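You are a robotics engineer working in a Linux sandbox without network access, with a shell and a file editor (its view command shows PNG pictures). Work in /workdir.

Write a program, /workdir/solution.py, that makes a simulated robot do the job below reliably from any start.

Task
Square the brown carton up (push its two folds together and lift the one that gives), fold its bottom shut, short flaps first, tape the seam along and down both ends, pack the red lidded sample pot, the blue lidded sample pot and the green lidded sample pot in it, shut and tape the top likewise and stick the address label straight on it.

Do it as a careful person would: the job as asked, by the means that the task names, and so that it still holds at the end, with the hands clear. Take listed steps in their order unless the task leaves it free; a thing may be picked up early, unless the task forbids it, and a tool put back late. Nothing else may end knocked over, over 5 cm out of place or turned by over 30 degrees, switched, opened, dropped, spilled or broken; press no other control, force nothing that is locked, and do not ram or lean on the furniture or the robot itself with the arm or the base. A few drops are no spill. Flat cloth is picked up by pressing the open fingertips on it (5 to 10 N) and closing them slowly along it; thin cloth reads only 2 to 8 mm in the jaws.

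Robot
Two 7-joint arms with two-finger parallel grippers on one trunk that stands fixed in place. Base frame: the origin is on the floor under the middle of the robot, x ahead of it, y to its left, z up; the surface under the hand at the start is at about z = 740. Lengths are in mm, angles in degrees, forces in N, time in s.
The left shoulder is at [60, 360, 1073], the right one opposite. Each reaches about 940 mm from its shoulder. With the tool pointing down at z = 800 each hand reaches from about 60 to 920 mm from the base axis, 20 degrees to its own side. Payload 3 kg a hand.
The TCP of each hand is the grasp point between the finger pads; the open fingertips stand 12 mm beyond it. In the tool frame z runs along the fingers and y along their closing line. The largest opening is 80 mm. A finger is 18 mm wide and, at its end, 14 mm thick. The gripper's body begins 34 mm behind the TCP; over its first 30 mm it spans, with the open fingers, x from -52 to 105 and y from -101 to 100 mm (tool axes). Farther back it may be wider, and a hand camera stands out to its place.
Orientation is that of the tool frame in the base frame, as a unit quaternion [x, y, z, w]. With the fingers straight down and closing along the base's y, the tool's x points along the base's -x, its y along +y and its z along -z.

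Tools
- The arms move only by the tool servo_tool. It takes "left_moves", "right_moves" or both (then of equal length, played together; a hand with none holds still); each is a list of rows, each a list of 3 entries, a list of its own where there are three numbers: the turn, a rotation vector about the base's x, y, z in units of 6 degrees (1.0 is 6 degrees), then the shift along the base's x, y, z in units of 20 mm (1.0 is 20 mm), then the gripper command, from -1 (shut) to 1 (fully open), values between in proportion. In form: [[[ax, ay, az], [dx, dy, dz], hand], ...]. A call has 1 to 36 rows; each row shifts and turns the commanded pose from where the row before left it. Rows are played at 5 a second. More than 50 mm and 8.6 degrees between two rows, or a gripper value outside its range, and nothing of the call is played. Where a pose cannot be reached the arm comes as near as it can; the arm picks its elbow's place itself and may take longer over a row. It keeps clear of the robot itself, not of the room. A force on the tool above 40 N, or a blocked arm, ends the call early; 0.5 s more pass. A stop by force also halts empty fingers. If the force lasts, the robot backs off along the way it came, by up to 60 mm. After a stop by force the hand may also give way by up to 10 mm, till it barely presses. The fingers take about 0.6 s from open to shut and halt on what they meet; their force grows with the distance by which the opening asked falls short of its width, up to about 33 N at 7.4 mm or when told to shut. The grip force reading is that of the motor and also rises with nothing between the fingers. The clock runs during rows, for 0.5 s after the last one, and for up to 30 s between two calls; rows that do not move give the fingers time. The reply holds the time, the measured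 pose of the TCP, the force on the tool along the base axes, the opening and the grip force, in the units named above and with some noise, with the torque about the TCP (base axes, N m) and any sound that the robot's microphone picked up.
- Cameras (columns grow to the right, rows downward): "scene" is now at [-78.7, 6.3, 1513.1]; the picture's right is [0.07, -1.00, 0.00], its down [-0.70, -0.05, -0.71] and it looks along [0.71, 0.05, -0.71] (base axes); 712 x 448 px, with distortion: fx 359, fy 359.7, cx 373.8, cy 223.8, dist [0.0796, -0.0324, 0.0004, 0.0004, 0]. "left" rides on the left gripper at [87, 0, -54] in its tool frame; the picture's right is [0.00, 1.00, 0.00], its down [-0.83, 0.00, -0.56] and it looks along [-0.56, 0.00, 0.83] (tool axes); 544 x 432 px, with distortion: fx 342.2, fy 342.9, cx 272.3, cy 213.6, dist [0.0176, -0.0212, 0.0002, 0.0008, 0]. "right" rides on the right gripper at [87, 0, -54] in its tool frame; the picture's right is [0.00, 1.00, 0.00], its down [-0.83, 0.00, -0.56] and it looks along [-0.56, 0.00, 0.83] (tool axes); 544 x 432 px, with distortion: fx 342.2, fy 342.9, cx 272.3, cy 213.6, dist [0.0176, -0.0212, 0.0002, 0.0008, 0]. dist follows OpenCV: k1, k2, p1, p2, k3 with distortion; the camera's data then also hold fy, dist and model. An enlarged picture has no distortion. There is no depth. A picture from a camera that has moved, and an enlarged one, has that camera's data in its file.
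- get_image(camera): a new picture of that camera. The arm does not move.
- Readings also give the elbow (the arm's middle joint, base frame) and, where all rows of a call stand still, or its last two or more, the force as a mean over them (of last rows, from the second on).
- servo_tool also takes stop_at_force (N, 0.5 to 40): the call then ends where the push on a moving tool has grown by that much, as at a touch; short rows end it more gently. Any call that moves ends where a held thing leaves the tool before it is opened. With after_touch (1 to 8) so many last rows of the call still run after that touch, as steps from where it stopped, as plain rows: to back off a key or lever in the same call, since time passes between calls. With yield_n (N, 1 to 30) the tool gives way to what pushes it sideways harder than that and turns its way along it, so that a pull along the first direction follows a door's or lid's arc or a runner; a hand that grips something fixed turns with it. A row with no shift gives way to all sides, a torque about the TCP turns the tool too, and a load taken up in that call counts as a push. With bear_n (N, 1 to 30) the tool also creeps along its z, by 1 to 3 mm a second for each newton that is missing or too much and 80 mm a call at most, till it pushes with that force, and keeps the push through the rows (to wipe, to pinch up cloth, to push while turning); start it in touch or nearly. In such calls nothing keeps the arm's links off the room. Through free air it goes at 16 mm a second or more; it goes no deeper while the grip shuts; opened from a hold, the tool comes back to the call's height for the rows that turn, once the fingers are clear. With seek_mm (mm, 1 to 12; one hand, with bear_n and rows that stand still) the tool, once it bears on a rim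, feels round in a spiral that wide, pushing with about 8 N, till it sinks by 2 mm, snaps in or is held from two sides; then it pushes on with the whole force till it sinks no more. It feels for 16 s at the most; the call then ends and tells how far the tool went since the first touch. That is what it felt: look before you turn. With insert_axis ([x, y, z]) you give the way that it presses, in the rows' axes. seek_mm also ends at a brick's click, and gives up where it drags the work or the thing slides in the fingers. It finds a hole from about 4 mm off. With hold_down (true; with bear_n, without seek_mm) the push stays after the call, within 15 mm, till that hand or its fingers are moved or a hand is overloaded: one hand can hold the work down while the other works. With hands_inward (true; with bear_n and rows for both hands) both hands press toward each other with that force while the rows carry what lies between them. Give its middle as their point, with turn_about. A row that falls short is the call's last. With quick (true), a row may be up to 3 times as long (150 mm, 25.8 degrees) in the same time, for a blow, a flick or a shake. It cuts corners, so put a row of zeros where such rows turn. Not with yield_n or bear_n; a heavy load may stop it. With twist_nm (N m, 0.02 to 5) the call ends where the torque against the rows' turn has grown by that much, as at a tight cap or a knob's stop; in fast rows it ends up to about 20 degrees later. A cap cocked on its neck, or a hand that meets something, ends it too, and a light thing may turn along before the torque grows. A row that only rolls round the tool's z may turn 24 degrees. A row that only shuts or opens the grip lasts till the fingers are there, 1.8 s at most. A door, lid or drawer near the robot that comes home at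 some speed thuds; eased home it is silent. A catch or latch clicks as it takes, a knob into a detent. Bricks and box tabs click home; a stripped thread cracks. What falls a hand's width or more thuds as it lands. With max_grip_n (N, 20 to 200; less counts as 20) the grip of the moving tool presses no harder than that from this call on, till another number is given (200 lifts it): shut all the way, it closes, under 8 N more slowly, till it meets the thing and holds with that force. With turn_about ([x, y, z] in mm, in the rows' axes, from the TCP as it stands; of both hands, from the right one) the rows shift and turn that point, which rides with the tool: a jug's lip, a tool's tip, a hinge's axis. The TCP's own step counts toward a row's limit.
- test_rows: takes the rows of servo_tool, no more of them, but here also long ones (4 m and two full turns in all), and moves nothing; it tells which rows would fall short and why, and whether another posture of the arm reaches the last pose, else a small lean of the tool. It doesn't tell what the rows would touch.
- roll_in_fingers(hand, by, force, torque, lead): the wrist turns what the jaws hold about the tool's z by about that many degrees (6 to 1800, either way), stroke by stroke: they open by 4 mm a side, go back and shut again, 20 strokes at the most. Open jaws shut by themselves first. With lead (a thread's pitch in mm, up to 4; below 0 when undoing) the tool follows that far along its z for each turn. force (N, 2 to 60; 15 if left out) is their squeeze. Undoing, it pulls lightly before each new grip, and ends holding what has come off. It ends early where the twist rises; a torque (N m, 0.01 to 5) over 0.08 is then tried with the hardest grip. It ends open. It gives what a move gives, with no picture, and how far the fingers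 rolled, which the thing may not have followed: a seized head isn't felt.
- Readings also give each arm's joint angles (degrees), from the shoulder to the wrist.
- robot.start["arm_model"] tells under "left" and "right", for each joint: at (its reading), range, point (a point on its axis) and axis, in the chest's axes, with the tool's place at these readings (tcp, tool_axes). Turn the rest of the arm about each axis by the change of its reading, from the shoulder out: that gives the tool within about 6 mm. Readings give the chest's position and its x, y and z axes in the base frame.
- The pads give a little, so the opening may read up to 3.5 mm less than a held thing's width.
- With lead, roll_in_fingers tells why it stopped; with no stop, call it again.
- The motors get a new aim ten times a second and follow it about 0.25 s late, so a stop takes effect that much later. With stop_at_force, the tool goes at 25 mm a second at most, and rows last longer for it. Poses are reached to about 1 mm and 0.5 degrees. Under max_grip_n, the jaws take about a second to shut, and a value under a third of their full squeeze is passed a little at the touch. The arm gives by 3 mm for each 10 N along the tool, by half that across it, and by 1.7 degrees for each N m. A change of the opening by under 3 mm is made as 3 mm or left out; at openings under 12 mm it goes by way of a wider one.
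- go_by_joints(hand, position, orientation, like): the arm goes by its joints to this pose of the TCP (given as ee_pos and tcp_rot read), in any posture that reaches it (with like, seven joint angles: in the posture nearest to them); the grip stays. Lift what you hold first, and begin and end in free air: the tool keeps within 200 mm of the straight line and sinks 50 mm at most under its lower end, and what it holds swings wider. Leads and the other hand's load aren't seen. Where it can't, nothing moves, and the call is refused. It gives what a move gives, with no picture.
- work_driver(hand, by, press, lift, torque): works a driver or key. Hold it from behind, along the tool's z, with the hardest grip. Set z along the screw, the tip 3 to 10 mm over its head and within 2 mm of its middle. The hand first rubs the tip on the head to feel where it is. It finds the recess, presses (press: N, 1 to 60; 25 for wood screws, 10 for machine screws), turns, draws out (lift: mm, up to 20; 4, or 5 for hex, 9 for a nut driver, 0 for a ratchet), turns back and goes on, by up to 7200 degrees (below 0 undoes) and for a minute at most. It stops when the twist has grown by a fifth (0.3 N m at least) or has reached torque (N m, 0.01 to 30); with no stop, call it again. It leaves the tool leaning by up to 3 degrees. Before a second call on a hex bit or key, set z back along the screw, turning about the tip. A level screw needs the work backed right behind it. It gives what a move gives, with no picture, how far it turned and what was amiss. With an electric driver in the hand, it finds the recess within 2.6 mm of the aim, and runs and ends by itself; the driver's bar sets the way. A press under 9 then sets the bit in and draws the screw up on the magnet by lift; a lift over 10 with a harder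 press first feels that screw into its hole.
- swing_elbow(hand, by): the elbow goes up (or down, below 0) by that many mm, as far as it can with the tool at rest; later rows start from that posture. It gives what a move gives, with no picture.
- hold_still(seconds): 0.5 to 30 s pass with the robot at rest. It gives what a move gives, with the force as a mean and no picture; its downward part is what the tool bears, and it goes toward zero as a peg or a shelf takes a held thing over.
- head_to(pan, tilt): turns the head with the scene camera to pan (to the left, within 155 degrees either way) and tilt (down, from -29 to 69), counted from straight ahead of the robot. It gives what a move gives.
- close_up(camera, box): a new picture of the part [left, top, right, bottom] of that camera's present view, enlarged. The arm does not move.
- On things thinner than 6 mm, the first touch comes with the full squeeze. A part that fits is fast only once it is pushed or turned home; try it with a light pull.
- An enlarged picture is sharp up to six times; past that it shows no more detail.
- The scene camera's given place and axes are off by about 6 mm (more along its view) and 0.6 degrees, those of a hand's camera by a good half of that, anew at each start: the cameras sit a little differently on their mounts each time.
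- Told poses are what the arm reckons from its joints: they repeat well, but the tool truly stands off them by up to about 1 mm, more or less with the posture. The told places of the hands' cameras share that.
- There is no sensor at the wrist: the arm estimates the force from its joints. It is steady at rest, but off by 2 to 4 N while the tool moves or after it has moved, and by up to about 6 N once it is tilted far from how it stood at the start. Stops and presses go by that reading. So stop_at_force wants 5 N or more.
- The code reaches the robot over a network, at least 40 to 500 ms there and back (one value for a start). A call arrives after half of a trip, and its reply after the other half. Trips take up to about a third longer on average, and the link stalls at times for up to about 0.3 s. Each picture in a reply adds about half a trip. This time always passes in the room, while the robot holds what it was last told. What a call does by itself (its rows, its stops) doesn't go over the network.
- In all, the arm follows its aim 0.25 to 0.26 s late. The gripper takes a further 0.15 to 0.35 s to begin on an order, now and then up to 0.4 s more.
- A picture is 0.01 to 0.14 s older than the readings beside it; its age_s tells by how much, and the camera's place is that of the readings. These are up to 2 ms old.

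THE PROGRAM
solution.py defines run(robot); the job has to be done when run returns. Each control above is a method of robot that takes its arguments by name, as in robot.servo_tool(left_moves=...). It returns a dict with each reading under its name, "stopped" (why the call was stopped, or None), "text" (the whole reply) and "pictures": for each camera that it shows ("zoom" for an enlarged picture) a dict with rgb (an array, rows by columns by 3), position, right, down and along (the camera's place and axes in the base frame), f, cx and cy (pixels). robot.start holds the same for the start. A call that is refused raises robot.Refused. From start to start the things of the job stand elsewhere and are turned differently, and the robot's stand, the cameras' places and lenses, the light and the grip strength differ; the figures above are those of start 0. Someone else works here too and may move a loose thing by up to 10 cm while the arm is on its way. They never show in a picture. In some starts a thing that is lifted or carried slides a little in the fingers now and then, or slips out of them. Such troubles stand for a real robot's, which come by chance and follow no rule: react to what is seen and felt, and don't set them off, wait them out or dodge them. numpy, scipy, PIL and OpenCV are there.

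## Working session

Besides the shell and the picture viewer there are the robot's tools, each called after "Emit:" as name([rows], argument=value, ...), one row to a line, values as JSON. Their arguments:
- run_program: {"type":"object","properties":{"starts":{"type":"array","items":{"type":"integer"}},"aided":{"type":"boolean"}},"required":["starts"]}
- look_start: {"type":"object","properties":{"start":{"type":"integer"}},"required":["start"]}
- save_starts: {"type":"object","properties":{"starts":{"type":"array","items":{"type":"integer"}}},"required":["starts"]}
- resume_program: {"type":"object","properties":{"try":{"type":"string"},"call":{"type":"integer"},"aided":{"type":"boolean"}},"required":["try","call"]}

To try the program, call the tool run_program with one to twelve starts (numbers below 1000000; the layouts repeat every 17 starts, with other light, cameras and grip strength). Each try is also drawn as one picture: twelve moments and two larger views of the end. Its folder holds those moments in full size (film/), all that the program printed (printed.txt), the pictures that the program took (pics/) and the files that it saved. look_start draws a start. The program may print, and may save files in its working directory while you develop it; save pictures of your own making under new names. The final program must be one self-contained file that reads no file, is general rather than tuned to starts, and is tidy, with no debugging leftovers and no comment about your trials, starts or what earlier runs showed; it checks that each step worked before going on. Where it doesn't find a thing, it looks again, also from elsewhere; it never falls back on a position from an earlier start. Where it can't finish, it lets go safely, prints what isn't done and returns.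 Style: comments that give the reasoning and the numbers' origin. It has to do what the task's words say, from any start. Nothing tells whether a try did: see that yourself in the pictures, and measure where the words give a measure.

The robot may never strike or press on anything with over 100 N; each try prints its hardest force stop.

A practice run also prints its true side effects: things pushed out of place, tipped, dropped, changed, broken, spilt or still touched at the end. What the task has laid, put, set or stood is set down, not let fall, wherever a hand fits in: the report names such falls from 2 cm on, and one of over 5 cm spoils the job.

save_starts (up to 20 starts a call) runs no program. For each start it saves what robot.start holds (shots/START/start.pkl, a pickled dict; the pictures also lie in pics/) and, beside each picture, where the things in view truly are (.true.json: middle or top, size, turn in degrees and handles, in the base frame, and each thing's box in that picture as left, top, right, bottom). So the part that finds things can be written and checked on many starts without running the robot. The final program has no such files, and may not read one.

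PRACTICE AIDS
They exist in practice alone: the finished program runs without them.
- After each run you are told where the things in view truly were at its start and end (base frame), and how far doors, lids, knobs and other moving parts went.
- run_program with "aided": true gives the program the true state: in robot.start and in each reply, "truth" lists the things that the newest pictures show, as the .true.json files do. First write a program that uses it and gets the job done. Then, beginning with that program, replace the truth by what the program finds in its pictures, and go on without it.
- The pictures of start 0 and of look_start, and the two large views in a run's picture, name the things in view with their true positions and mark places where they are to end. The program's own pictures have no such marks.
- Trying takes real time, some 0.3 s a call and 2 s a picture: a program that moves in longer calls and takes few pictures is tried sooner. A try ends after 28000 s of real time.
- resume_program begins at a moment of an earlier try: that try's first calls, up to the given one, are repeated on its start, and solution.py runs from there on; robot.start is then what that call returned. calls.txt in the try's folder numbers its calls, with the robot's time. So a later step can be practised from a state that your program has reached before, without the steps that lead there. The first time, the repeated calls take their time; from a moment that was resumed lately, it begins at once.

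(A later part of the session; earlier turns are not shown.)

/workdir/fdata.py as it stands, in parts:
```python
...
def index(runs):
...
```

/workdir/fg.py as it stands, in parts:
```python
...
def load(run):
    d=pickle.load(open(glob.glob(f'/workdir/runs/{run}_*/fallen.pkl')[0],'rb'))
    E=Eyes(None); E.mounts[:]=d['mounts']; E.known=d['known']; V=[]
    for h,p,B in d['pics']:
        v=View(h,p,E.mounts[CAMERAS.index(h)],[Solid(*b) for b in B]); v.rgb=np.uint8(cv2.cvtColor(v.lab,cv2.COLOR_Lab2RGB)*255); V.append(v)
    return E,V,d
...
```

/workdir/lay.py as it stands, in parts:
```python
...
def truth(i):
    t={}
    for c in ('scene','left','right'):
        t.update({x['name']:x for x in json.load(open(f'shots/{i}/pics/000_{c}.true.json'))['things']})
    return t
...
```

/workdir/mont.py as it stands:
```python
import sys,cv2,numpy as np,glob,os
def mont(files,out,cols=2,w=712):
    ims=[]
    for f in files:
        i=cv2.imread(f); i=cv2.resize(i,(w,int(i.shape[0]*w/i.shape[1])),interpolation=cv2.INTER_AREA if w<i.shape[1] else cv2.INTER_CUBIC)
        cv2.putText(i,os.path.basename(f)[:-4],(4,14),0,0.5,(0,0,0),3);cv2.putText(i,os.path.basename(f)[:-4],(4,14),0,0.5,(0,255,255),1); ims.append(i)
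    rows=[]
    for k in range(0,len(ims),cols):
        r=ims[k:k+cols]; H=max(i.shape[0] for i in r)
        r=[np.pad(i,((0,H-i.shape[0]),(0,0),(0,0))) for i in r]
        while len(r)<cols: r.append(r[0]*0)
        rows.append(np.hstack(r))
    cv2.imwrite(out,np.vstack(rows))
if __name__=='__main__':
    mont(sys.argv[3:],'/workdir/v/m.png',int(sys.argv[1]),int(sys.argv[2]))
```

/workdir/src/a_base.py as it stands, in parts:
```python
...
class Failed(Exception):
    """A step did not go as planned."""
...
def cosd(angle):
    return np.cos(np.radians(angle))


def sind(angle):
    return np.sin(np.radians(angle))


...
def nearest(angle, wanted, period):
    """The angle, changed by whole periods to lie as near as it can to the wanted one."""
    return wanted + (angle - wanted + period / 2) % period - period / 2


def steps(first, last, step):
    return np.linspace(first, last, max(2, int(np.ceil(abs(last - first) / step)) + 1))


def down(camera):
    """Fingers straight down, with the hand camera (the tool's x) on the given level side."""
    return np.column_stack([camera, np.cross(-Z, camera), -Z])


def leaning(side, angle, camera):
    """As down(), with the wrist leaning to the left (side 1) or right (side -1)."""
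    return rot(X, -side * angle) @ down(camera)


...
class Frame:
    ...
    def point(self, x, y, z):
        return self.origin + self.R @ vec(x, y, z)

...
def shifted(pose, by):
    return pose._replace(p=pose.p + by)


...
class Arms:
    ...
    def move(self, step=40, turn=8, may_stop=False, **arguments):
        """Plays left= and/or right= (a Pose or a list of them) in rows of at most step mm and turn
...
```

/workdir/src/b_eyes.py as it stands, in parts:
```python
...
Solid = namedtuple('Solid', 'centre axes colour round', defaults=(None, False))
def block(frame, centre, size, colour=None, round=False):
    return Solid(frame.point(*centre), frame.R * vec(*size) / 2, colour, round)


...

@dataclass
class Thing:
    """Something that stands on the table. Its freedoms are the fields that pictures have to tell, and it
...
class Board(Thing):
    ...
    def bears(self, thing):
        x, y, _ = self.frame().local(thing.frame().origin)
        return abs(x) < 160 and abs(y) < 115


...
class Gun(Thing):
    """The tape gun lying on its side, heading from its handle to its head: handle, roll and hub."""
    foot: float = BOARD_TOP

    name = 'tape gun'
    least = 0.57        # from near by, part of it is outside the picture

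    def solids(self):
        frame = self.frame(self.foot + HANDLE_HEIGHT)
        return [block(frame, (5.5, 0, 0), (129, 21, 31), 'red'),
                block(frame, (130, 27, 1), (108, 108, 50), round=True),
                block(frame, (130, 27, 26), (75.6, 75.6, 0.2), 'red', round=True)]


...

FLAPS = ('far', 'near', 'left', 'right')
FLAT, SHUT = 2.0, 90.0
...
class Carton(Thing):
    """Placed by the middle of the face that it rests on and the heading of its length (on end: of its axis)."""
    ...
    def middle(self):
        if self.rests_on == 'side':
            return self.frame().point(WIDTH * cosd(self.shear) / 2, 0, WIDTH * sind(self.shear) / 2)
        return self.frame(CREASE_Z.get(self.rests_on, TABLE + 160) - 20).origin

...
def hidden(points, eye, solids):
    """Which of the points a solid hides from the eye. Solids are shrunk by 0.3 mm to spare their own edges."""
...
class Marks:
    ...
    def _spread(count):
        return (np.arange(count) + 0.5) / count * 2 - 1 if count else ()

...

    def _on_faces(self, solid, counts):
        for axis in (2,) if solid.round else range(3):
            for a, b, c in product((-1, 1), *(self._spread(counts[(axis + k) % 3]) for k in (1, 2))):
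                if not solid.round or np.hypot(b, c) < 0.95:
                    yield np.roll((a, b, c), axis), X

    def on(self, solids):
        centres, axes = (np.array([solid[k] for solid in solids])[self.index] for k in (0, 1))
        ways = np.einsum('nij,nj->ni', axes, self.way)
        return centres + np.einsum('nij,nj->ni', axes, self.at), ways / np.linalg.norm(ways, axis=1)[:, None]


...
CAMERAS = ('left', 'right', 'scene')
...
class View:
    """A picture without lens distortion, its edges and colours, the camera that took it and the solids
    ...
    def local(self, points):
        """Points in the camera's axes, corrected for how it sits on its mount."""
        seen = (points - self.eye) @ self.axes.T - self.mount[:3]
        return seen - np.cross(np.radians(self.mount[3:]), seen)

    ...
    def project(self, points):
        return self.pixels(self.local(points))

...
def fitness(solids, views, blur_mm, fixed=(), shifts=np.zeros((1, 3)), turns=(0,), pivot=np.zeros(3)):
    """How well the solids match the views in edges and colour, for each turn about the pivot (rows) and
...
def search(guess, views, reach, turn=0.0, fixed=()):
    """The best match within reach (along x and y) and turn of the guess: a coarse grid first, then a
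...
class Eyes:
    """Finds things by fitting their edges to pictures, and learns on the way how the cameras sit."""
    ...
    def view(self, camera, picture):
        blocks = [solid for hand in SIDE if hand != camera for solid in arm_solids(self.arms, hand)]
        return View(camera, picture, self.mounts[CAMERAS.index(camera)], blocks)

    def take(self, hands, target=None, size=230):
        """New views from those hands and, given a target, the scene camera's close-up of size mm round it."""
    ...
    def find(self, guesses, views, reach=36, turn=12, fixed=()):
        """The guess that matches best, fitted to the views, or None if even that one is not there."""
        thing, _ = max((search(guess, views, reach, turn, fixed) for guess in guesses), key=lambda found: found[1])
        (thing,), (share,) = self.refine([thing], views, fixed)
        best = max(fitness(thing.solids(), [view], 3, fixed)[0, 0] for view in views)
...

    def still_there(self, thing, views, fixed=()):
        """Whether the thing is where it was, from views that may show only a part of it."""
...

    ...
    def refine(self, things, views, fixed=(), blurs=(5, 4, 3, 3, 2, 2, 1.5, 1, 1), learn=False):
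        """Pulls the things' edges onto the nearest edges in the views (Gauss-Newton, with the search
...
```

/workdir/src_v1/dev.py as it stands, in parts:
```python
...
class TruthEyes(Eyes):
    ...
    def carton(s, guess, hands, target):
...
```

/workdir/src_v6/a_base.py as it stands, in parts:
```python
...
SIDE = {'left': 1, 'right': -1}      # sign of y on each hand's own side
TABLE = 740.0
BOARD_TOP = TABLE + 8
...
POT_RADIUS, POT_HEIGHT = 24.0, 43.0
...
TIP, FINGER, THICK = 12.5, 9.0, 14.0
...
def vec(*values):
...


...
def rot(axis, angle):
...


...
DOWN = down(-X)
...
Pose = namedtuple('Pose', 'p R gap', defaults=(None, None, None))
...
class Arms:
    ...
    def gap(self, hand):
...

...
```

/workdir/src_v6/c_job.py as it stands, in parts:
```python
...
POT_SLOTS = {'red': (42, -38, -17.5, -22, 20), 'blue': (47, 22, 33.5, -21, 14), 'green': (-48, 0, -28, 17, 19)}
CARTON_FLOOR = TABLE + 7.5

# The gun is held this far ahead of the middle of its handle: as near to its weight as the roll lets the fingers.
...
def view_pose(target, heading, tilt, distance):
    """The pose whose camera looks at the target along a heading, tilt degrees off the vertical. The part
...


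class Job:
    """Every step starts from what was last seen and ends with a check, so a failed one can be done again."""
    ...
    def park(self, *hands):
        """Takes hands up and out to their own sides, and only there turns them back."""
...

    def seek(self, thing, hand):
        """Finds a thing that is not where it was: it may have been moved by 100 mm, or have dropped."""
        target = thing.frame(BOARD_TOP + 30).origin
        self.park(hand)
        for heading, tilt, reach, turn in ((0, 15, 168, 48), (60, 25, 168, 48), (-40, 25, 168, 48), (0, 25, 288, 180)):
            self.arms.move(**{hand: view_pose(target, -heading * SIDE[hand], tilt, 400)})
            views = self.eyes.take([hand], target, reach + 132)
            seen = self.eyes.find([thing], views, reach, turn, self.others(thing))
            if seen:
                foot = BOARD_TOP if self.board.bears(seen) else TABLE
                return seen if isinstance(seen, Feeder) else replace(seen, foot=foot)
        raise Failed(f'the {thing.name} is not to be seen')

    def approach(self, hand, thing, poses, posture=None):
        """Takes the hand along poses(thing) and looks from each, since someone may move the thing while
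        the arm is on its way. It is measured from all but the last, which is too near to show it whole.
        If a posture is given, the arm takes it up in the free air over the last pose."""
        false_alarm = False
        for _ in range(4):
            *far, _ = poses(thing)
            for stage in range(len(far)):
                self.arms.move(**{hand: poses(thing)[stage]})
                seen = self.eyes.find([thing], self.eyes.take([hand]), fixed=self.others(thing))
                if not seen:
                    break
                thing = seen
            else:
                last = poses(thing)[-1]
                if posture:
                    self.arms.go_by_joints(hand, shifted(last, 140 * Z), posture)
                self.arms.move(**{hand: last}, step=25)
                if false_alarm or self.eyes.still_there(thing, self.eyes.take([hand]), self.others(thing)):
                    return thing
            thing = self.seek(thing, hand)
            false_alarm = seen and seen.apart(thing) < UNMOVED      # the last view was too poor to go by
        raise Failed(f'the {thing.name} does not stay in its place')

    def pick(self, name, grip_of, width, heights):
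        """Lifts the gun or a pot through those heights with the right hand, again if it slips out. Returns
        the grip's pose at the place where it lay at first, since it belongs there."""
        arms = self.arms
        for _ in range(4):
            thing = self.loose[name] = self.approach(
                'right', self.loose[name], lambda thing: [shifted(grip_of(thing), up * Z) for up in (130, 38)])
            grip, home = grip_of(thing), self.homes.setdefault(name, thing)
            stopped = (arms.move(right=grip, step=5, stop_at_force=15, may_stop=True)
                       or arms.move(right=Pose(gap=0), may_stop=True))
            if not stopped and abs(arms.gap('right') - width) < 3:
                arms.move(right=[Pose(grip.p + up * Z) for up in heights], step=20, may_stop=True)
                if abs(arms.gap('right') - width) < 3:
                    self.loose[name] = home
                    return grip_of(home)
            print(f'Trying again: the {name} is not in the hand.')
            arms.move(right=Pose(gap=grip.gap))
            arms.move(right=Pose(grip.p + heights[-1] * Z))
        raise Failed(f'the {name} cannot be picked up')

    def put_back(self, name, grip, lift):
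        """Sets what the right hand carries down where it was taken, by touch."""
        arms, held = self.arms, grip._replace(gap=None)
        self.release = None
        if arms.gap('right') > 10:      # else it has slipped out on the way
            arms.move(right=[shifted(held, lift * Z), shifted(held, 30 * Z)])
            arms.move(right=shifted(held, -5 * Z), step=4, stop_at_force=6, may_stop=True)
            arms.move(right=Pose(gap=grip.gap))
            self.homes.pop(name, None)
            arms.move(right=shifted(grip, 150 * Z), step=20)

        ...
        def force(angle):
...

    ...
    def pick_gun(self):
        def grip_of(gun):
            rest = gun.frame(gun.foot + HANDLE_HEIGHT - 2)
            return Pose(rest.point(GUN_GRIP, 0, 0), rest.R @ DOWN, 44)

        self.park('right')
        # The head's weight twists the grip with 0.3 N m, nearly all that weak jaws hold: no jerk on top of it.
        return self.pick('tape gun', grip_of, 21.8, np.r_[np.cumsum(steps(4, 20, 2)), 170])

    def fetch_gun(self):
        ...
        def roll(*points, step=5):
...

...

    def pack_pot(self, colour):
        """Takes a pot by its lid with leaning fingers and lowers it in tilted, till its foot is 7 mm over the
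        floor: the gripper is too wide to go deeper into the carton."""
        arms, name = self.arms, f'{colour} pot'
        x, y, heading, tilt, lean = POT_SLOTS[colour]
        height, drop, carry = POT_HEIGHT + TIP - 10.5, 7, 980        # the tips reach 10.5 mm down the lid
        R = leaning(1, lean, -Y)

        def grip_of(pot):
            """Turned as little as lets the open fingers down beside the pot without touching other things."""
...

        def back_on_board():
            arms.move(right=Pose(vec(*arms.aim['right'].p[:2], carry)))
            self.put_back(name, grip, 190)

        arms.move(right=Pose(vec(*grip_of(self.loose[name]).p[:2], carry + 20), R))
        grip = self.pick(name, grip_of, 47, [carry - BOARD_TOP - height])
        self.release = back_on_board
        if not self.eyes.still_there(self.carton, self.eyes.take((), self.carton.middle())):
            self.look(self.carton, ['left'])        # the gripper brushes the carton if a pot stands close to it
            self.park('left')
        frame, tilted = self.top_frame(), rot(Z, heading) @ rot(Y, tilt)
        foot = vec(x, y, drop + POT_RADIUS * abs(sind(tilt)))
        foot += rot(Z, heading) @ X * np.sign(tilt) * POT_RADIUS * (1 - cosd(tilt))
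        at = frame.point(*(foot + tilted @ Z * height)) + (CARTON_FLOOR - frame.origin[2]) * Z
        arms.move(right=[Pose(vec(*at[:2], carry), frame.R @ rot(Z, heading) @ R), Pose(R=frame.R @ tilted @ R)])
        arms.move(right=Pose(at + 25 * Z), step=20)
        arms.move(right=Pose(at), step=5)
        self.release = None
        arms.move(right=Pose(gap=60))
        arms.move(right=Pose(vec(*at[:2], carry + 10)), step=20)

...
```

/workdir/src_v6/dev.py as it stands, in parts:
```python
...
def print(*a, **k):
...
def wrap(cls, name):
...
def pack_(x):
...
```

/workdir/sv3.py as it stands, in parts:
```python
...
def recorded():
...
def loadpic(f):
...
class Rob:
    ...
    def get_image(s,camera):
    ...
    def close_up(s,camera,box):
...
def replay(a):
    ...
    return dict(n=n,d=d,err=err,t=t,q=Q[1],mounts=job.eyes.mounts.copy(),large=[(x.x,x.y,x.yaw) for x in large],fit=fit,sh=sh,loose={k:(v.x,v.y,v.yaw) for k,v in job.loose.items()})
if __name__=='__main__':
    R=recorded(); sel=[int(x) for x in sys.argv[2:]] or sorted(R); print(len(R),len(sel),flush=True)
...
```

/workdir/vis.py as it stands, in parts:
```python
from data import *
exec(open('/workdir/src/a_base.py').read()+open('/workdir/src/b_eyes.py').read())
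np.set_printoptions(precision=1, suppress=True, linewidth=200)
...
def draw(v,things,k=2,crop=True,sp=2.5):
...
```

```bash
cd /workdir; python3 - <<'EOF'
p='src/b_eyes.py'; s=open(p).read()
old=s[s.index("@dataclass\nclass Pot(Thing):"):s.index("FLAPS = ('far'")]
new='''UPRIGHT, ON_SIDE, ON_LID = 0.0, 85.0, 180.0       # a pot's tilts: on its side, the wider lid props it up


@dataclass
class Pot(Thing):
    """If it lies on its side, it heads from its foot to its lid."""
    colour: str = ''
    foot: float = BOARD_TOP
    tilt: float = UPRIGHT

    least = 0.82        # more than its edges alone can reach, so the colour has to be right too

    @property
    def name(self):
        return self.colour + ' pot'

    @property
    def freedoms(self):
        return ('x', 'y', 'yaw') if self.tilt == ON_SIDE else ('x', 'y')

    @property
    def width(self):
        """Where the fingers take it from above."""
        return 41.2 if self.tilt == ON_LID else 47.2

    def solids(self):
        frame = self.frame(self.foot + POT_HEIGHT / 2 + (self.tilt == ON_SIDE))
        frame.R = frame.R @ rot(Y, self.tilt)
        return [block(frame, (0, 0, 16), (47.2, 47.2, 11.5), self.colour, round=True),
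                block(frame, (0, 0, -5.5), (41.2, 41.2, 32), round=True)]


'''
s=s.replace(old,new)
s=s.replace("""    least = 0.57        # from near by, part of it is outside the picture
""","""    least = 0.57        # from near by, part of it is outside the picture
    width = 21.8        # of the handle
""")
open(p,'w').write(s)

p='src/c_job.py'; s=open(p).read()
old=s[s.index("    def pick(self, name"):s.index("    def put_back(self")]
new='''    def pick(self, name, grip_of, heights):
        """Lifts the gun or a pot through those heights with the right hand, again if it slips out. Returns
        the thing as it was taken, and keeps in mind where it lay at first, since it belongs there."""
        arms = self.arms
        for _ in range(4):
            thing = self.loose[name] = self.approach(
                'right', self.loose[name], lambda thing: [shifted(grip_of(thing), up * Z) for up in (130, 38)])
            grip, home = grip_of(thing), self.homes.setdefault(name, thing)
            stopped = (arms.move(right=grip, step=5, stop_at_force=15, may_stop=True)
                       or arms.move(right=Pose(gap=0), may_stop=True))
            if not stopped and abs(arms.gap('right') - thing.width) < 3:
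                arms.move(right=[Pose(grip.p + up * Z) for up in heights], step=20, may_stop=True)
                if abs(arms.gap('right') - thing.width) < 3:
                    self.loose[name] = home
                    return thing
            print(f'Trying again: the {name} is not in the hand.')
            arms.move(right=Pose(gap=grip.gap))
            arms.move(right=Pose(grip.p + heights[-1] * Z))
        raise Failed(f'the {name} cannot be picked up')

'''
s=s.replace(old,new)
s=s.replace("""        return self.pick('tape gun', grip_of, 21.8, np.r_[np.cumsum(steps(4, 20, 2)), 170])
""","""        self.pick('tape gun', grip_of, np.r_[np.cumsum(steps(4, 20, 2)), 170])
        return grip_of(self.homes['tape gun'])
""")
old=s[s.index("    def pack_pot(self, colour):"):s.index("        if not self.eyes.still_there(self.carton, self.eyes.take((), self.carton.middle())):")]
new='''    def pot_grip(self, pot):
        """A pot that stands is taken by its top, with the hand turned as little as lets the open fingers down
        beside it without touching other things. One that lies is taken by its lid, the camera on that side."""
        if pot.tilt == ON_SIDE:
            turn = nearest(pot.yaw - 180, 0, 360)
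            if not -165 < turn < 110:       # past the wrist's range
                turn = nearest(turn, 0, 180)
            return Pose(pot.solids()[0].centre + 5 * Z, rot(Z, turn) @ DOWN, 64)
        at = pot.frame(pot.foot + POT_GRIP).origin
        R = leaning(1, POT_SLOTS[pot.colour][-1] if pot.tilt == UPRIGHT else 0, -Y)
        tips = np.array(list(product((-13, 0, 13), (-47, -30, 30, 47), [TIP])))
        turns = sorted(range(-75, 76, 15), key=abs)
        others = self.others(pot)
        blocked = [hidden(at + tips @ (rot(Z, turn) @ R).T, at + 9999 * Z, others).sum() for turn in turns]
        return Pose(at, rot(Z, turns[np.argmin(blocked)]) @ R, 58)

    def take_pot(self, name):
        """Lifts a pot upright. One that has fallen over is set on its foot first."""
        for _ in range(5):
            self.arms.move(right=Pose(vec(*self.pot_grip(self.loose[name]).p[:2], CARRY_Z + 20), down(-Y)))
            pot = self.pick(name, self.pot_grip, [CARRY_Z - BOARD_TOP - POT_GRIP])
            if pot.tilt == UPRIGHT:
                return
            self.right_pot(pot)
        raise Failed(f'the {name} cannot be set on its foot')

    def right_pot(self, pot):
        """Tips a fallen pot by 65 degrees, the most that keeps the gripper off the board, and lets it settle:
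        from its lid onto its side, or from there onto its foot. If its lid points away from the camera it is
        only laid down the other way round. At the board's near left corner, the wrist clears the gun."""
        arms, (x, y, _), heading = self.arms, self.board.frame().point(-130, 65, 0), 70
        camera = self.pot_grip(pot).R[:, 0]
        if pot.tilt == ON_LID or camera @ pot.frame().R[:, 0] > 0:
            lean, height, tilt, yaw = 65, 45, ON_SIDE if pot.tilt == ON_LID else UPRIGHT, heading
        else:
            lean, height, tilt, yaw = 0, 31, ON_SIDE, heading + 180
        at, R = vec(x, y, BOARD_TOP + height), rot(Z, heading) @ rot(Y, -lean) @ down(X)
        self.loose[pot.name] = self.homes[pot.name] = Pot(x, y, yaw, pot.colour, tilt=tilt)
        self.release = lambda: self.put_back(pot.name, Pose(at, R, 64), 190)
        arms.move(right=Pose(vec(x, y, CARRY_Z), R))
        arms.move(right=Pose(at + 25 * Z), step=20)
        arms.move(right=Pose(at), step=5)
        self.release = None
        arms.move(right=Pose(gap=64))
        arms.move(right=[Pose(at - 25 * R[:, 2] + 25 * Z), Pose(vec(x, y, CARRY_Z))], step=15)

    def pack_pot(self, colour):
        """Takes a pot by its lid with leaning fingers and lowers it in tilted, till its foot is 7 mm over the
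        floor: the gripper is too wide to go deeper into the carton."""
        arms, name, drop = self.arms, f'{colour} pot', 7
        x, y, heading, tilt, lean = POT_SLOTS[colour]
        R = leaning(1, lean, -Y)

        def back_on_board():
            arms.move(right=Pose(vec(*arms.aim['right'].p[:2], CARRY_Z)))
            self.put_back(name, self.pot_grip(replace(self.homes[name], tilt=UPRIGHT)), 190)

        self.take_pot(name)
        self.release = back_on_board
'''
s=s.replace(old,new)
s=s.replace("tilted @ Z * height))","tilted @ Z * POT_GRIP))").replace("vec(*at[:2], carry), frame.R","vec(*at[:2], CARRY_Z), frame.R").replace("vec(*at[:2], carry + 10)","vec(*at[:2], CARRY_Z + 10)")
s=s.replace("""CARTON_FLOOR = TABLE + 7.5
""","""POT_GRIP = POT_HEIGHT + TIP - 10.5        # the TCP over the pot's foot: the fingertips reach 10.5 mm down the lid
CARTON_FLOOR, CARRY_Z = TABLE + 7.5, 980.0
""")
open(p,'w').write(s)
EOF
grep -n "carry\b" src/c_job.py
cat > exp.py <<'EOF'
# Topples pots on purpose and collects views of them, with the truth.
DATA = []
def true_pot(s, colour):
    T = s.arms.robot.T; return T.get(colour + ' lidded sample pot')
def collect(s, colour, x, y, tag):
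    a = s.arms; r = a.robot; t = vec(x, y, BOARD_TOP + 30); s.park('right'); r.T = {}
    out = []
    for heading, tilt in ((0, 15), (60, 25)):
        a.move(right=view_pose(t + vec(30, -20, 0), heading, tilt, 400))
        p = r.get_image(camera='right')['pictures']['right']; out.append(('right', p, [tuple(b) for b in s.eyes.view('right', p).blocks]))
    sc = s.eyes.scene; c, half = sc.project(t), 300 * sc.focal / sc.local(t)[2] * (1, 0.75)
    p = r.close_up(camera='scene', box=np.clip([c - half, c + half], 0, sc.size).astype(int).ravel().tolist())['pictures']['zoom']; out.append(('scene', p, [tuple(b) for b in s.eyes.view('scene', p).blocks]))
    print('! true', tag, true_pot(s, colour))
    DATA.append(dict(tag=tag, colour=colour, pics=out, mounts=s.eyes.mounts.copy(), known=s.eyes.known, at=(x, y), carton=s.carton.__dict__, loose=pack_(s.loose), T=copy.deepcopy(r.T)))
    pickle.dump(DATA, open('fallen.pkl', 'wb'))
def pack(s):
    a = s.arms; s.park(); s.eyes.take((), s.carton.middle())
    name = 'red pot'
    s.take_pot(name)
    x, y, _ = s.board.frame().point(-130, 65, 0)
    lean = POT_SLOTS['red'][-1]
    R = rot(Z, 70) @ rot(Y, -65) @ down(X)
    a.move(right=Pose(vec(x, y, CARRY_Z), R)); print('! joints', a.read['right_joint angles'])
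    a.move(right=Pose(vec(x, y, BOARD_TOP + 70)), step=20); a.move(right=Pose(vec(x, y, BOARD_TOP + 45)), step=5); print('! joints', a.read['right_joint angles'], a.force('right'))
    a.robot.close_up(camera='scene', box=[400, 170, 640, 350])
    a.move(right=Pose(gap=64))
    a.move(right=[Pose(vec(x, y, BOARD_TOP + 70) - 25 * R[:, 2]), Pose(vec(x, y, CARRY_Z))], step=15)
    collect(s, 'red', x, y, 'tipped')
    raise KeyError('collected')
Job.pack = pack
EOF
./mk quiet exp=1 from 141 9
```

```text
50:        self.release = None         # how to put down what the hands carry just now
resume 141_start110 call 209
```

```bash
cd /workdir; python3 - <<'EOF'
s=open('exp.py').read()
s=s[:s.index("def pack(s):")]+'''def tip(s, lean=65, heading=70, at=(-130, 65), height=45):
    a = s.arms; x, y, _ = s.board.frame().point(*at, 0)
    R = rot(Z, heading) @ rot(Y, -lean) @ down(X)
    a.move(right=Pose(vec(x, y, CARRY_Z), R)); j = a.read['right_joint angles']
    a.move(right=Pose(vec(x, y, BOARD_TOP + height + 25)), step=20); a.move(right=Pose(vec(x, y, BOARD_TOP + height)), step=5); print('! joints', j, a.read['right_joint angles'], a.force('right'))
    a.robot.close_up(camera='scene', box=[400, 170, 640, 350])
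    a.move(right=Pose(gap=64))
    a.move(right=[Pose(vec(x, y, BOARD_TOP + height + 25) - 25 * R[:, 2]), Pose(vec(x, y, CARRY_Z))], step=15)
    return x, y
def pack(s):
    a = s.arms; s.park(); s.eyes.take((), s.carton.middle())
    slot = POT_SLOTS['red']; POT_SLOTS['red'] = slot[:-1] + (0,)
    s.take_pot('red pot'); POT_SLOTS['red'] = slot
    x, y = tip(s)
    collect(s, 'red', x, y, 'tipped')
    raise KeyError('collected')
Job.pack = pack
'''
open('exp.py','w').write(s)
EOF
./mk quiet exp=1 from 141 9
```

```text
resume 141_start110 call 209
```

Emit:
resume_program(try="141_start110", call=209, aided=true)

```text
start 110: the program ran to its end; ended at 495 s after 25 calls; force stops 0; side effects: none; picture: runs/143_start110/film.png
truly, at the start (base frame, mm): brown carton middle [674.0, 63.0, 742.0], turned -93.0 degrees; red lidded sample pot middle [583.0, -229.0, 770.0], turned -91.0 degrees; brown carton inside top [625.0, 65.0, 813.0], turned -93.0 degrees; blue lidded sample pot middle [663.0, -230.0, 770.0], turned -91.0 degrees; green lidded sample pot middle [743.0, -231.0, 770.0], turned -91.0 degrees; address label middle [691.0, 291.0, 823.0], turned -55.0 degrees; brown carton left bottom flap middle [588.0, 97.0, 748.0], turned to 0.0 degrees (shut 90.0, open 0.0); label feeder middle [718.0, 310.0, 785.0], turned -55.0 degrees; brown carton front bottom flap middle [583.0, 67.0, 742.0], turned to 0.0 degrees (shut 90.0, open 0.0); brown carton left wall middle [676.0, 93.0, 748.0], turned to 2.0 degrees (shut 90.0, open 0.0); label board middle [705.0, 300.0, 744.0], turned -55.0 degrees; brown carton left top flap middle [763.0, 89.0, 748.0], turned to 0.0 degrees (shut 90.0, open 0.0); brown carton front top flap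 middle [766.0, 59.0, 742.0], turned to 0.0 degrees (shut 90.0, open 0.0); brown carton back bottom flap middle [577.0, -73.0, 751.0], turned to 0.0 degrees (shut 90.0, open 0.0); brown carton back wall middle [668.0, -77.0, 751.0], turned to 178.0 degrees (shut 90.0, open 0.0); brown carton back top flap middle [759.0, -81.0, 751.0], turned to 0.0 degrees (shut 90.0, open 0.0)
truly, at the end (base frame, mm): brown carton middle [604.0, -78.0, 797.0], turned 176.0 degrees; red lidded sample pot middle [576.0, -239.0, 771.0], turned 37.0 degrees; brown carton inside top [609.0, -7.0, 748.0], turned 176.0 degrees; blue lidded sample pot middle [663.0, -230.0, 770.0], turned -91.0 degrees; green lidded sample pot middle [742.0, -231.0, 770.0], turned -91.0 degrees; address label middle [691.0, 291.0, 823.0], turned -55.0 degrees; brown carton front top flap middle [602.0, -110.0, 869.0], turned to -63.3 degrees (shut 90.0, open 0.0); label feeder middle [718.0, 310.0, 785.0], turned -55.0 degrees; red tape gun middle [697.0, -354.0, 777.0], turned -1.0 degrees; brown carton back top flap middle [609.0, 97.0, 869.0], turned to -63.9 degrees (shut 90.0, open 0.0); sample board middle [707.0, -316.0, 745.0], turned -91.0 degrees; label board middle [705.0, 300.0, 744.0], turned -55.0 degrees; brown carton right top flap middle [475.0, 1.0, 870.0], turned to -54.3 degrees (shut 90.0, open 0.0); brown carton back wall middle [607.0, 65.0, 797.0], turned to 92.7 degrees (shut 90.0, open 0.0); brown carton left top flap middle [736.0, -14.0, 870.0], turned to -53.3 degrees (shut 90.0, open 0.0); brown carton right wall middle [504.0, 0.0, 797.0], turned to 87.3 degrees (shut 90.0, open 0.0)
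truly, parts that move: brown carton left bottom flap turns from 90 (shut) to 0 (open) degrees: 0 at the start, 0 to 172 on the way, 89.8 at the end; brown carton front bottom flap turns from 90 (shut) to 0 (open) degrees: 0 at the start, -0.1 to 90.4 on the way, 90.2 at the end; brown carton left wall turns from 90 (shut) to 0 (open) degrees: 2 at the start, 2 to 135 on the way, 87.3 at the end; brown carton left top flap turns from 90 (shut) to 0 (open) degrees: 0 at the start, -106.8 to 2.2 on the way, -53.3 at the end; brown carton front top flap turns from 90 (shut) to 0 (open) degrees: 0 at the start, -124 to 6.5 on the way, -63.3 at the end; brown carton back bottom flap turns from 90 (shut) to 0 (open) degrees: 0 at the start, 0 to 90.4 on the way, 90.1 at the end; brown carton back wall turns from 90 (shut) to 0 (open) degrees: 178 at the start, 45 to 178 on the way, 92.7 at the end; brown carton back top flap turns from 90 (shut) to 0 (open) degrees: 0 at the start, -125.3 to 6 on the way, -63.9 at the end
! joints [5.4, 3.9, -8.0, 139.1, 88.3, 60.5, 41.1] [4.5, 32.5, -7.4, 130.4, 100.7, 64.8, 19.2] [3.3 1.  0.6]
! true tipped {'name': 'red lidded sample pot', 'centre': [576.0, -239.0, 771.0], 'size': [48.0, 48.0, 43.0], 'yaw': 37.0, 'tilt': 85, 'foot_top_z': [744.0, 798.0]}
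FAILED 9 Traceback (most recent call last):
  File "solution.py", line 1977, in run
    try: job.attempt(step, int(CFG.get('tries', 3)))
         ~~~~~~~~~~~^^^^^^^^^^^^^^^^^^^^^^^^^^^^^^^^
  File "solution.py", line 892, in attempt
    return step()
  File "<string>", line 31, in pack
KeyError: 'collected'
```

```bash
cd /workdir; ls runs/143_start110/pics | grep png | tail -6; python3 -c "
from mont import mont
import glob
f=sorted(glob.glob('runs/143_start110/pics/*.png'))[-4:]
mont(f,'v/m.png',2,640)"
```

```text
261_zoom.png
267_right.png
269_right.png
270_zoom.png
271_scene.png
272_zoom.png
```

View /workdir/v/m.png

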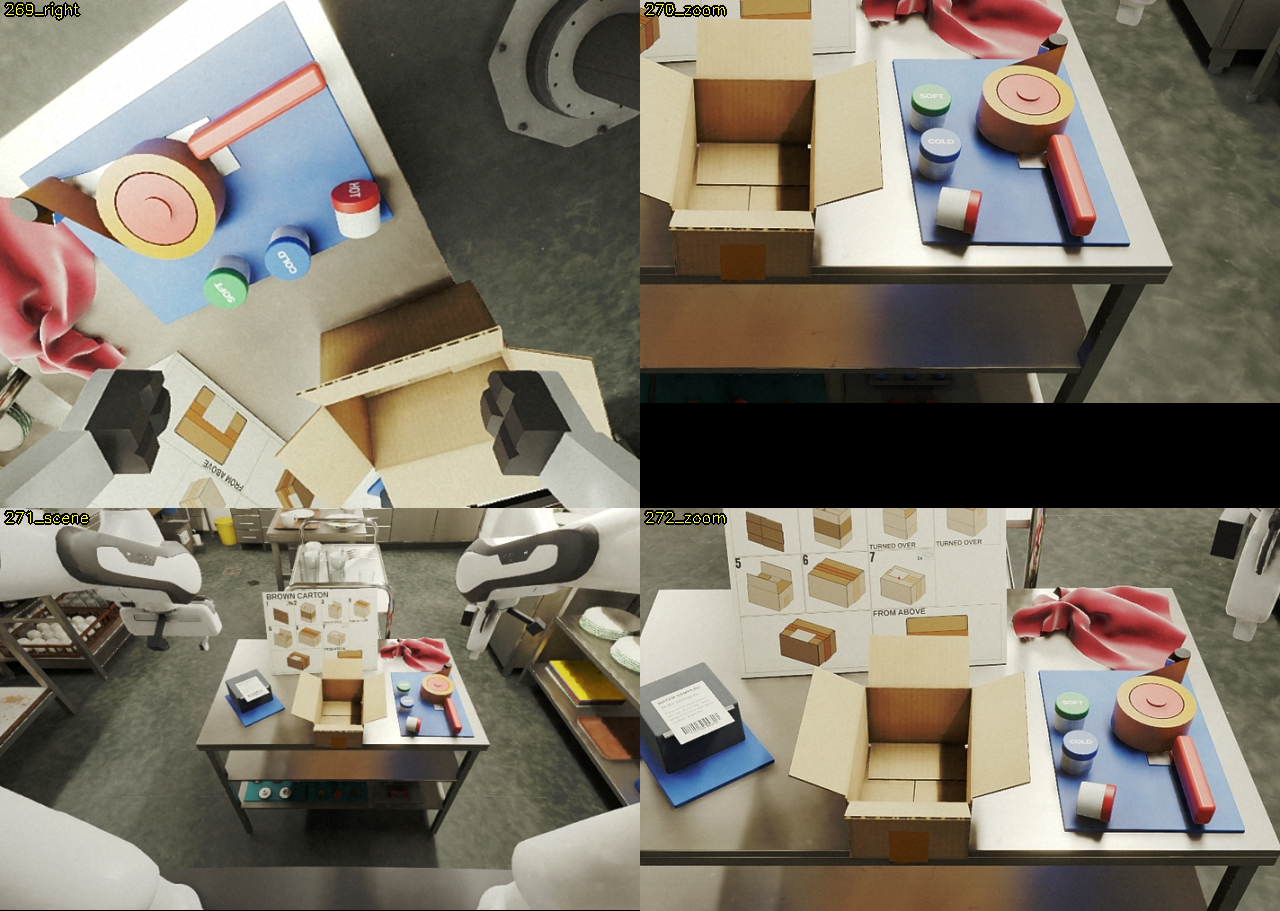

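```bash
cd /workdir; python3 - <<'EOF'
p='src/b_eyes.py'; s=open(p).read()
old=s[s.index("    def _on_faces(self, solid, counts):"):s.index("    def on(self, solids):")]
new='''    def _on_faces(self, solid, counts):
        for axis in (2,) if solid.round else range(3):
            for a, b, c in product((-1, 1), *(self._spread(counts[(axis + k) % 3]) for k in (1, 2))):
                if not solid.round or np.hypot(b, c) < 0.95:
                    yield np.roll((a, b, c), axis), X
        if solid.round and solid.axes[2, 2] < 1:      # of a cylinder that has fallen over, the side counts too
            for angle, z in product(180 * self._spread(6 * counts[0]), self._spread(counts[2])):
                yield (cosd(angle), sind(angle), z), X

'''
s=s.replace(old,new)
open(p,'w').write(s)
EOF
cat > ft.py <<'EOF'
from vis import *
import time
def unpack_(x):
    if isinstance(x, tuple) and x and isinstance(x[0], str) and x[0] == 'thing': return globals()[x[1]](**x[2])
    return {k: unpack_(v) for k, v in x.items()} if isinstance(x, dict) else x
def mkviews(E,pics):
    o=[]
    for c,p,B in pics:
        v=View(c,p,E.mounts[CAMERAS.index(c)],[Solid(*b) for b in B]); v.rgb=np.uint8(cv2.cvtColor(v.lab,cv2.COLOR_Lab2RGB)*255); o.append(v)
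    return o
def trial(E,V,pot,fixed,reach=168):
    out=[]
    for tilt in (UPRIGHT,ON_SIDE,ON_LID):
        t=time.time(); g,sc=search(replace(pot,tilt=tilt),V,reach,180,fixed)
        (g,),(sh,)=E.refine([g],V,fixed); f=[fitness(g.solids(),[v],3,fixed)[0,0] for v in V]
        print('  tilt %3d'%tilt,vec(g.x,g.y,g.yaw),'score %.2f share %.2f'%(sc,sh),' '.join('%.2f'%x for x in f),'%.1fs'%(time.time()-t)); out.append(g)
    return out
if __name__=='__main__':
    d=pickle.load(open('runs/143_start110/fallen.pkl','rb'))[0]; E=Eyes(None); E.mounts[:]=d['mounts']; E.known=d['known']
    V=mkviews(E,d['pics']); L=unpack_(d['loose']); fixed=[s for t in (Carton(**d['carton']),*L.values()) if t.name!='red pot' for s in t.solids()]
    ims=[]
    for vs in ([V[0],V[2]],[V[1],V[2]]):
        g=trial(E,vs,L['red pot'],fixed); ims+=[draw(v,[g[1]],4) for v in vs]
    import sv3
    R=sv3.recorded(); r=sv3.replay((121,R[121])); E=Eyes(None); E.mounts[:]=r['mounts']; E.known=d['known']
    P='runs/142_start121/pics/'; L={k:(Pot(*v,colour=k.split()[0]) if 'pot' in k else Gun(*v)) for k,v in r['loose'].items()}
    fixed=[s for t in L.values() if t.name!='red pot' for s in t.solids()]
    for a,b in (('262_right','263_zoom'),('265_right','266_zoom'),('268_right','270_zoom')):
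        vs=mkviews(E,[('right',loadpic(P+a+'.png'),[]),('scene',loadpic(P+b+'.png'),[])])
        g=trial(E,vs,L['red pot'],fixed); ims+=[draw(v,[g[2]],4) for v in vs]
    cv2.imwrite('v/m.png',np.vstack([np.hstack([cv2.resize(i,(260,260)) for i in ims[k:k+5]]) for k in (0,5)]))
EOF
python3 ft.py
```

```text
  tilt   0 [ 740.6 -230.8    0. ] score 0.70 share 0.74 0.75 0.70 0.6s
  tilt  85 [ 574.8 -238.9 -108.5] score 0.68 share 0.60 0.87 0.90 3.5s
  tilt 180 [ 701.  -346.1    0. ] score 0.62 share 0.13 0.42 0.29 0.1s
  tilt   0 [ 740.8 -231.3    0. ] score 0.67 share 0.75 0.76 0.70 0.3s
  tilt  85 [ 574.9 -239.  -108.8] score 0.93 share 0.64 1.06 0.88 3.4s
  tilt 180 [ 575.5 -238.7    0. ] score 0.38 share 0.20 0.69 0.25 0.1s
  tilt   0 [ 738.04 -225.31    0.  ] score 0.64 share 0.72 0.65 0.72 0.5s
  tilt  85 [ 668.93 -349.7  -113.25] score 0.54 share 0.19 0.49 0.78 3.0s
  tilt 180 [ 605.83 -205.63    0.  ] score 0.61 share 0.52 0.65 0.95 0.1s
  tilt   0 [ 738.27 -225.27    0.  ] score 0.68 share 0.72 0.70 0.73 0.6s
  tilt  85 [ 677.17 -358.12 -112.59] score 0.54 share 0.19 0.40 0.60 2.9s
  tilt 180 [ 606.4  -204.98    0.  ] score 0.61 share 0.55 0.64 0.89 0.1s
  tilt   0 [ 737.9  -225.33    0.  ] score 0.69 share 0.76 0.68 0.72 0.5s
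  tilt  85 [ 646.93 -353.08  -69.77] score 0.53 share 0.15 0.48 0.57 2.8s
  tilt 180 [ 605.82 -205.38    0.  ] score 0.64 share 0.53 0.70 0.93 0.1s
```

View /workdir/v/m.png

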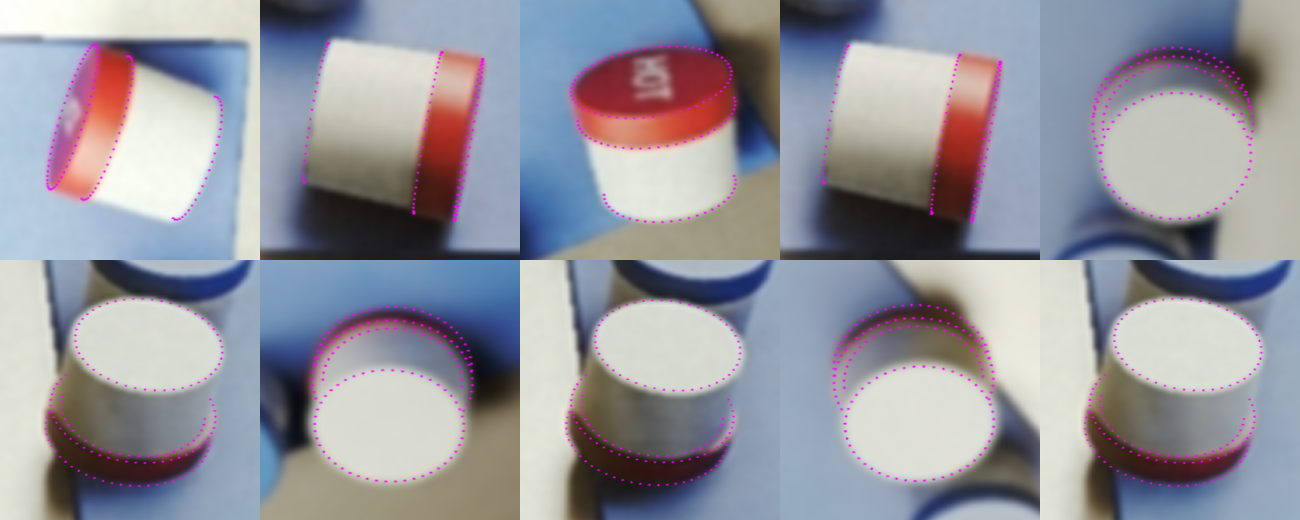

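```bash
cd /workdir; python3 - <<'EOF'
p='src/b_eyes.py'; s=open(p).read()
s=s.replace("""            for angle, z in product(180 * self._spread(6 * counts[0]), self._spread(counts[2])):
                yield (cosd(angle), sind(angle), z), X
""","""            for angle in 180 * self._spread(6 * counts[0]):
                yield (cosd(angle), sind(angle), 0), X
""")
s=s.replace("block(frame, (0, 0, -5.5), (41.2, 41.2, 32), round=True)]","block(frame, (0, 0, -5.5), (41.2, 41.2, 32), None if self.tilt == UPRIGHT else 'white', round=True)]")
open(p,'w').write(s)
p='src/c_job.py'; s=open(p).read()
old=s[s.index("    def seek(self, thing, hand):"):s.index("    def approach(self")]
new='''    def seek(self, thing, hand):
        """Finds a thing that is not where it was: it may have been moved by 100 mm, or have dropped."""
        target, pot = thing.frame(BOARD_TOP + 30).origin, isinstance(thing, Pot)
        guesses = [replace(thing, tilt=tilt) for tilt in (UPRIGHT, ON_SIDE, ON_LID)] if pot else [thing]
        self.park(hand)
        for heading, tilt, reach, turn in ((0, 15, 168, 48), (60, 25, 168, 48), (-40, 25, 168, 48), (0, 25, 288, 180)):
            self.arms.move(**{hand: view_pose(target, -heading * SIDE[hand], tilt, 400)})
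            views = self.eyes.take([hand], target, reach + 132)
            seen = self.eyes.find(guesses, views, reach, 180 if pot else turn, self.others(thing))
            if seen:
                foot = BOARD_TOP if self.board.bears(seen) else TABLE
                return seen if isinstance(seen, Feeder) else replace(seen, foot=foot)
        raise Failed(f'the {thing.name} is not to be seen')

'''
s=s.replace(old,new)
open(p,'w').write(s)
EOF
python3 ft.py
cat > exp.py <<'EOF'
# Topples pots on purpose, then lets the program recover; records every pot search with the truth.
DATA = []; PICS = []; STATE = dict(on=False, want=None)
def true_pot(s, colour):
    s.arms.robot.T = {}; s.arms.robot.close_up(camera='scene', box=[330, 130, 650, 370]); return s.arms.robot.T.get(colour + ' lidded sample pot')
@wrap(Eyes, 'view')
def _(old, s, camera, picture):
    v = old(s, camera, picture); v.raw = (camera, picture, [tuple(b) for b in v.blocks]); return v
def record(kind, s, thing, views, reach, fixed, o):
    if isinstance(thing, Pot) and STATE['on']:
        t = s.arms.robot.T.get(thing.colour + ' lidded sample pot')
        DATA.append(dict(kind=kind, pot=thing.__dict__, pics=[v.raw for v in views], reach=reach, fixed=[tuple(b) for b in fixed], mounts=s.mounts.copy(), known=s.known, true=t, out=o.__dict__ if isinstance(o, Pot) else o))
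        pickle.dump(DATA, open('fallen.pkl', 'wb'))
@wrap(Eyes, 'find')
def _(old, s, guesses, views, reach=36, turn=12, fixed=()):
    o = old(s, guesses, views, reach, turn, fixed); record('find', s, guesses[0], views, reach, fixed, o); return o
@wrap(Eyes, 'still_there')
def _(old, s, thing, views, fixed=()):
    o = old(s, thing, views, fixed); record('still', s, thing, views, 0, fixed, o); return o
@wrap(Job, 'right_pot')
def _(old, s, pot):
    STATE['log'].append('%d/%d' % (pot.tilt, pot.yaw)); return old(s, pot)
@wrap(Job, 'seek')
def _(old, s, *a):
    STATE.setdefault('log', []).append('seek'); return old(s, *a)
def put(s, x, y, R, height, gap=64):
    a = s.arms
    a.move(right=Pose(vec(x, y, CARRY_Z), R))
    a.move(right=Pose(vec(x, y, height + 25)), step=20); a.move(right=Pose(vec(x, y, height)), step=5)
    a.move(right=Pose(gap=gap))
    a.move(right=[Pose(vec(x, y, height + 25) - 25 * R[:, 2]), Pose(vec(x, y, CARRY_Z))], step=15)
def grab(s, g):
    a = s.arms; a.move(right=[Pose(vec(*g.p[:2], CARRY_Z), g.R, g.gap), shifted(g, 40 * Z)]); a.move(right=g, step=5); a.move(right=Pose(gap=0)); a.move(right=Pose(vec(*g.p[:2], CARRY_Z)), step=20)
def topple(s, colour, mode, rng):
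    name = colour + ' pot'; slot = POT_SLOTS[colour]; POT_SLOTS[colour] = slot[:-1] + (0,)
    s.take_pot(name); POT_SLOTS[colour] = slot; home = s.loose[name]
    x, y, _ = s.board.frame().point(-130, 65, 0); R = rot(Z, 70) @ rot(Y, -65) @ down(X)
    while True:
        px, py, _ = s.board.frame().point(rng.uniform(-135, 100), rng.choice([rng.uniform(0, 90), rng.uniform(0, 90), rng.uniform(143, 155)]), 0)
        ring = np.array([(px + 48 * cosd(k), py + 48 * sind(k), 760) for k in range(0, 360, 20)] + [(px, py, 760)])
        if not hidden(ring, vec(px, py, 9999), s.others(home)).any() and (s.board.bears(Thing(px, py)) or s.carton.rests_on != 'side'): break
    foot = BOARD_TOP if s.board.bears(Thing(px, py)) else TABLE
    if mode == 'drop':
        return put(s, px, py, rot(Z, 70) @ rot(Y, -rng.uniform(20, 65)) @ down(X), 900)
    put(s, x, y, R, BOARD_TOP + 45)
    t = true_pot(s, colour); lying = Pot(*t['centre'][:2], 250, colour, tilt=ON_SIDE)
    if mode == 'side':
        grab(s, s.pot_grip(lying)); put(s, px, py, rot(Z, rng.uniform(-165, 110)) @ DOWN, foot + 31)
        if rng.random() < .3:
            pass
    elif mode == 'back':
        grab(s, Pose(lying.frame(BOARD_TOP + 27).origin, down(rot(Z, 70) @ X), 64)); put(s, px, py, rot(Z, rng.uniform(-70, 15)) @ DOWN, foot + 30)
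    else:
        grab(s, Pose(lying.frame(BOARD_TOP + 27).point(-10, 0, 0), down(rot(Z, 70) @ X), 64)); put(s, x, y, R, BOARD_TOP + 45)
        t = true_pot(s, colour); grab(s, Pose(vec(*t['centre'][:2], BOARD_TOP + POT_GRIP), down(-Y), 60)); put(s, px, py, down(-Y), foot + POT_GRIP + 2)
def trial(s, colour, mode, rng):
    STATE['on'] = False; topple(s, colour, mode, rng); s.park('right'); t = true_pot(s, colour); STATE.update(on=True, log=[])
    return '! %s %s %s' % (colour, mode, t and (t['centre'], t.get('tilt')))
def experiment(s):
    rng = np.random.default_rng(int(abs(s.board.x * 1000)) % 9999)
    for k, (colour, mode) in enumerate(zip(POT_SLOTS, rng.permutation(['side', 'lid', rng.choice(['drop', 'back'])]))):
        said = trial(s, colour, mode, rng)
        try: s.take_pot(colour + ' pot')
        finally: print(said, STATE['log'])
        c = s.carton.frame(); x, y, _ = c.point(-40, 60 * k - 60, 0)
        put(s, x, y, leaning(1, POT_SLOTS[colour][-1], -Y), TABLE + 10 + POT_GRIP + 2); s.loose.pop(colour + ' pot')
if CFG['exp'] == 1:
    Job.plan = lambda s: [('survey', s.survey), ('pots', lambda: experiment(s))]
EOF
./mk quiet exp=1 tries=1
```

```text
  tilt   0 [ 740.6 -230.8    0. ] score 0.70 share 0.74 0.75 0.70 0.5s
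  tilt  85 [ 574.8 -238.9 -108.5] score 0.65 share 0.60 0.87 0.90 3.5s
  tilt 180 [ 664.2 -228.1    0. ] score 0.36 share 0.25 0.57 0.53 0.1s
  tilt   0 [ 740.8 -231.3    0. ] score 0.67 share 0.75 0.76 0.70 0.3s
  tilt  85 [ 574.9 -239.  -108.8] score 0.94 share 0.64 1.06 0.88 3.6s
  tilt 180 [ 575.5 -238.7    0. ] score 0.37 share 0.20 0.58 0.37 0.1s
  tilt   0 [ 738.04 -225.31    0.  ] score 0.64 share 0.72 0.65 0.72 0.5s
  tilt  85 [ 644.72 -377.98   82.87] score 0.62 share 0.24 0.64 0.66 3.2s
  tilt 180 [ 605.83 -205.63    0.  ] score 0.72 share 0.52 0.84 0.97 0.1s
  tilt   0 [ 738.27 -225.27    0.  ] score 0.68 share 0.72 0.70 0.73 0.5s
  tilt  85 [ 638.3  -378.88   86.1 ] score 0.55 share 0.24 0.45 0.62 3.4s
  tilt 180 [ 606.4  -204.98    0.  ] score 0.71 share 0.55 0.86 0.89 0.1s
  tilt   0 [ 737.9  -225.33    0.  ] score 0.69 share 0.76 0.68 0.72 0.5s
  tilt  85 [ 719.13 -269.4  -119.84] score 0.30 share 0.19 0.31 0.30 3.3s
  tilt 180 [ 605.82 -205.38    0.  ] score 0.72 share 0.53 0.85 0.97 0.1s
```

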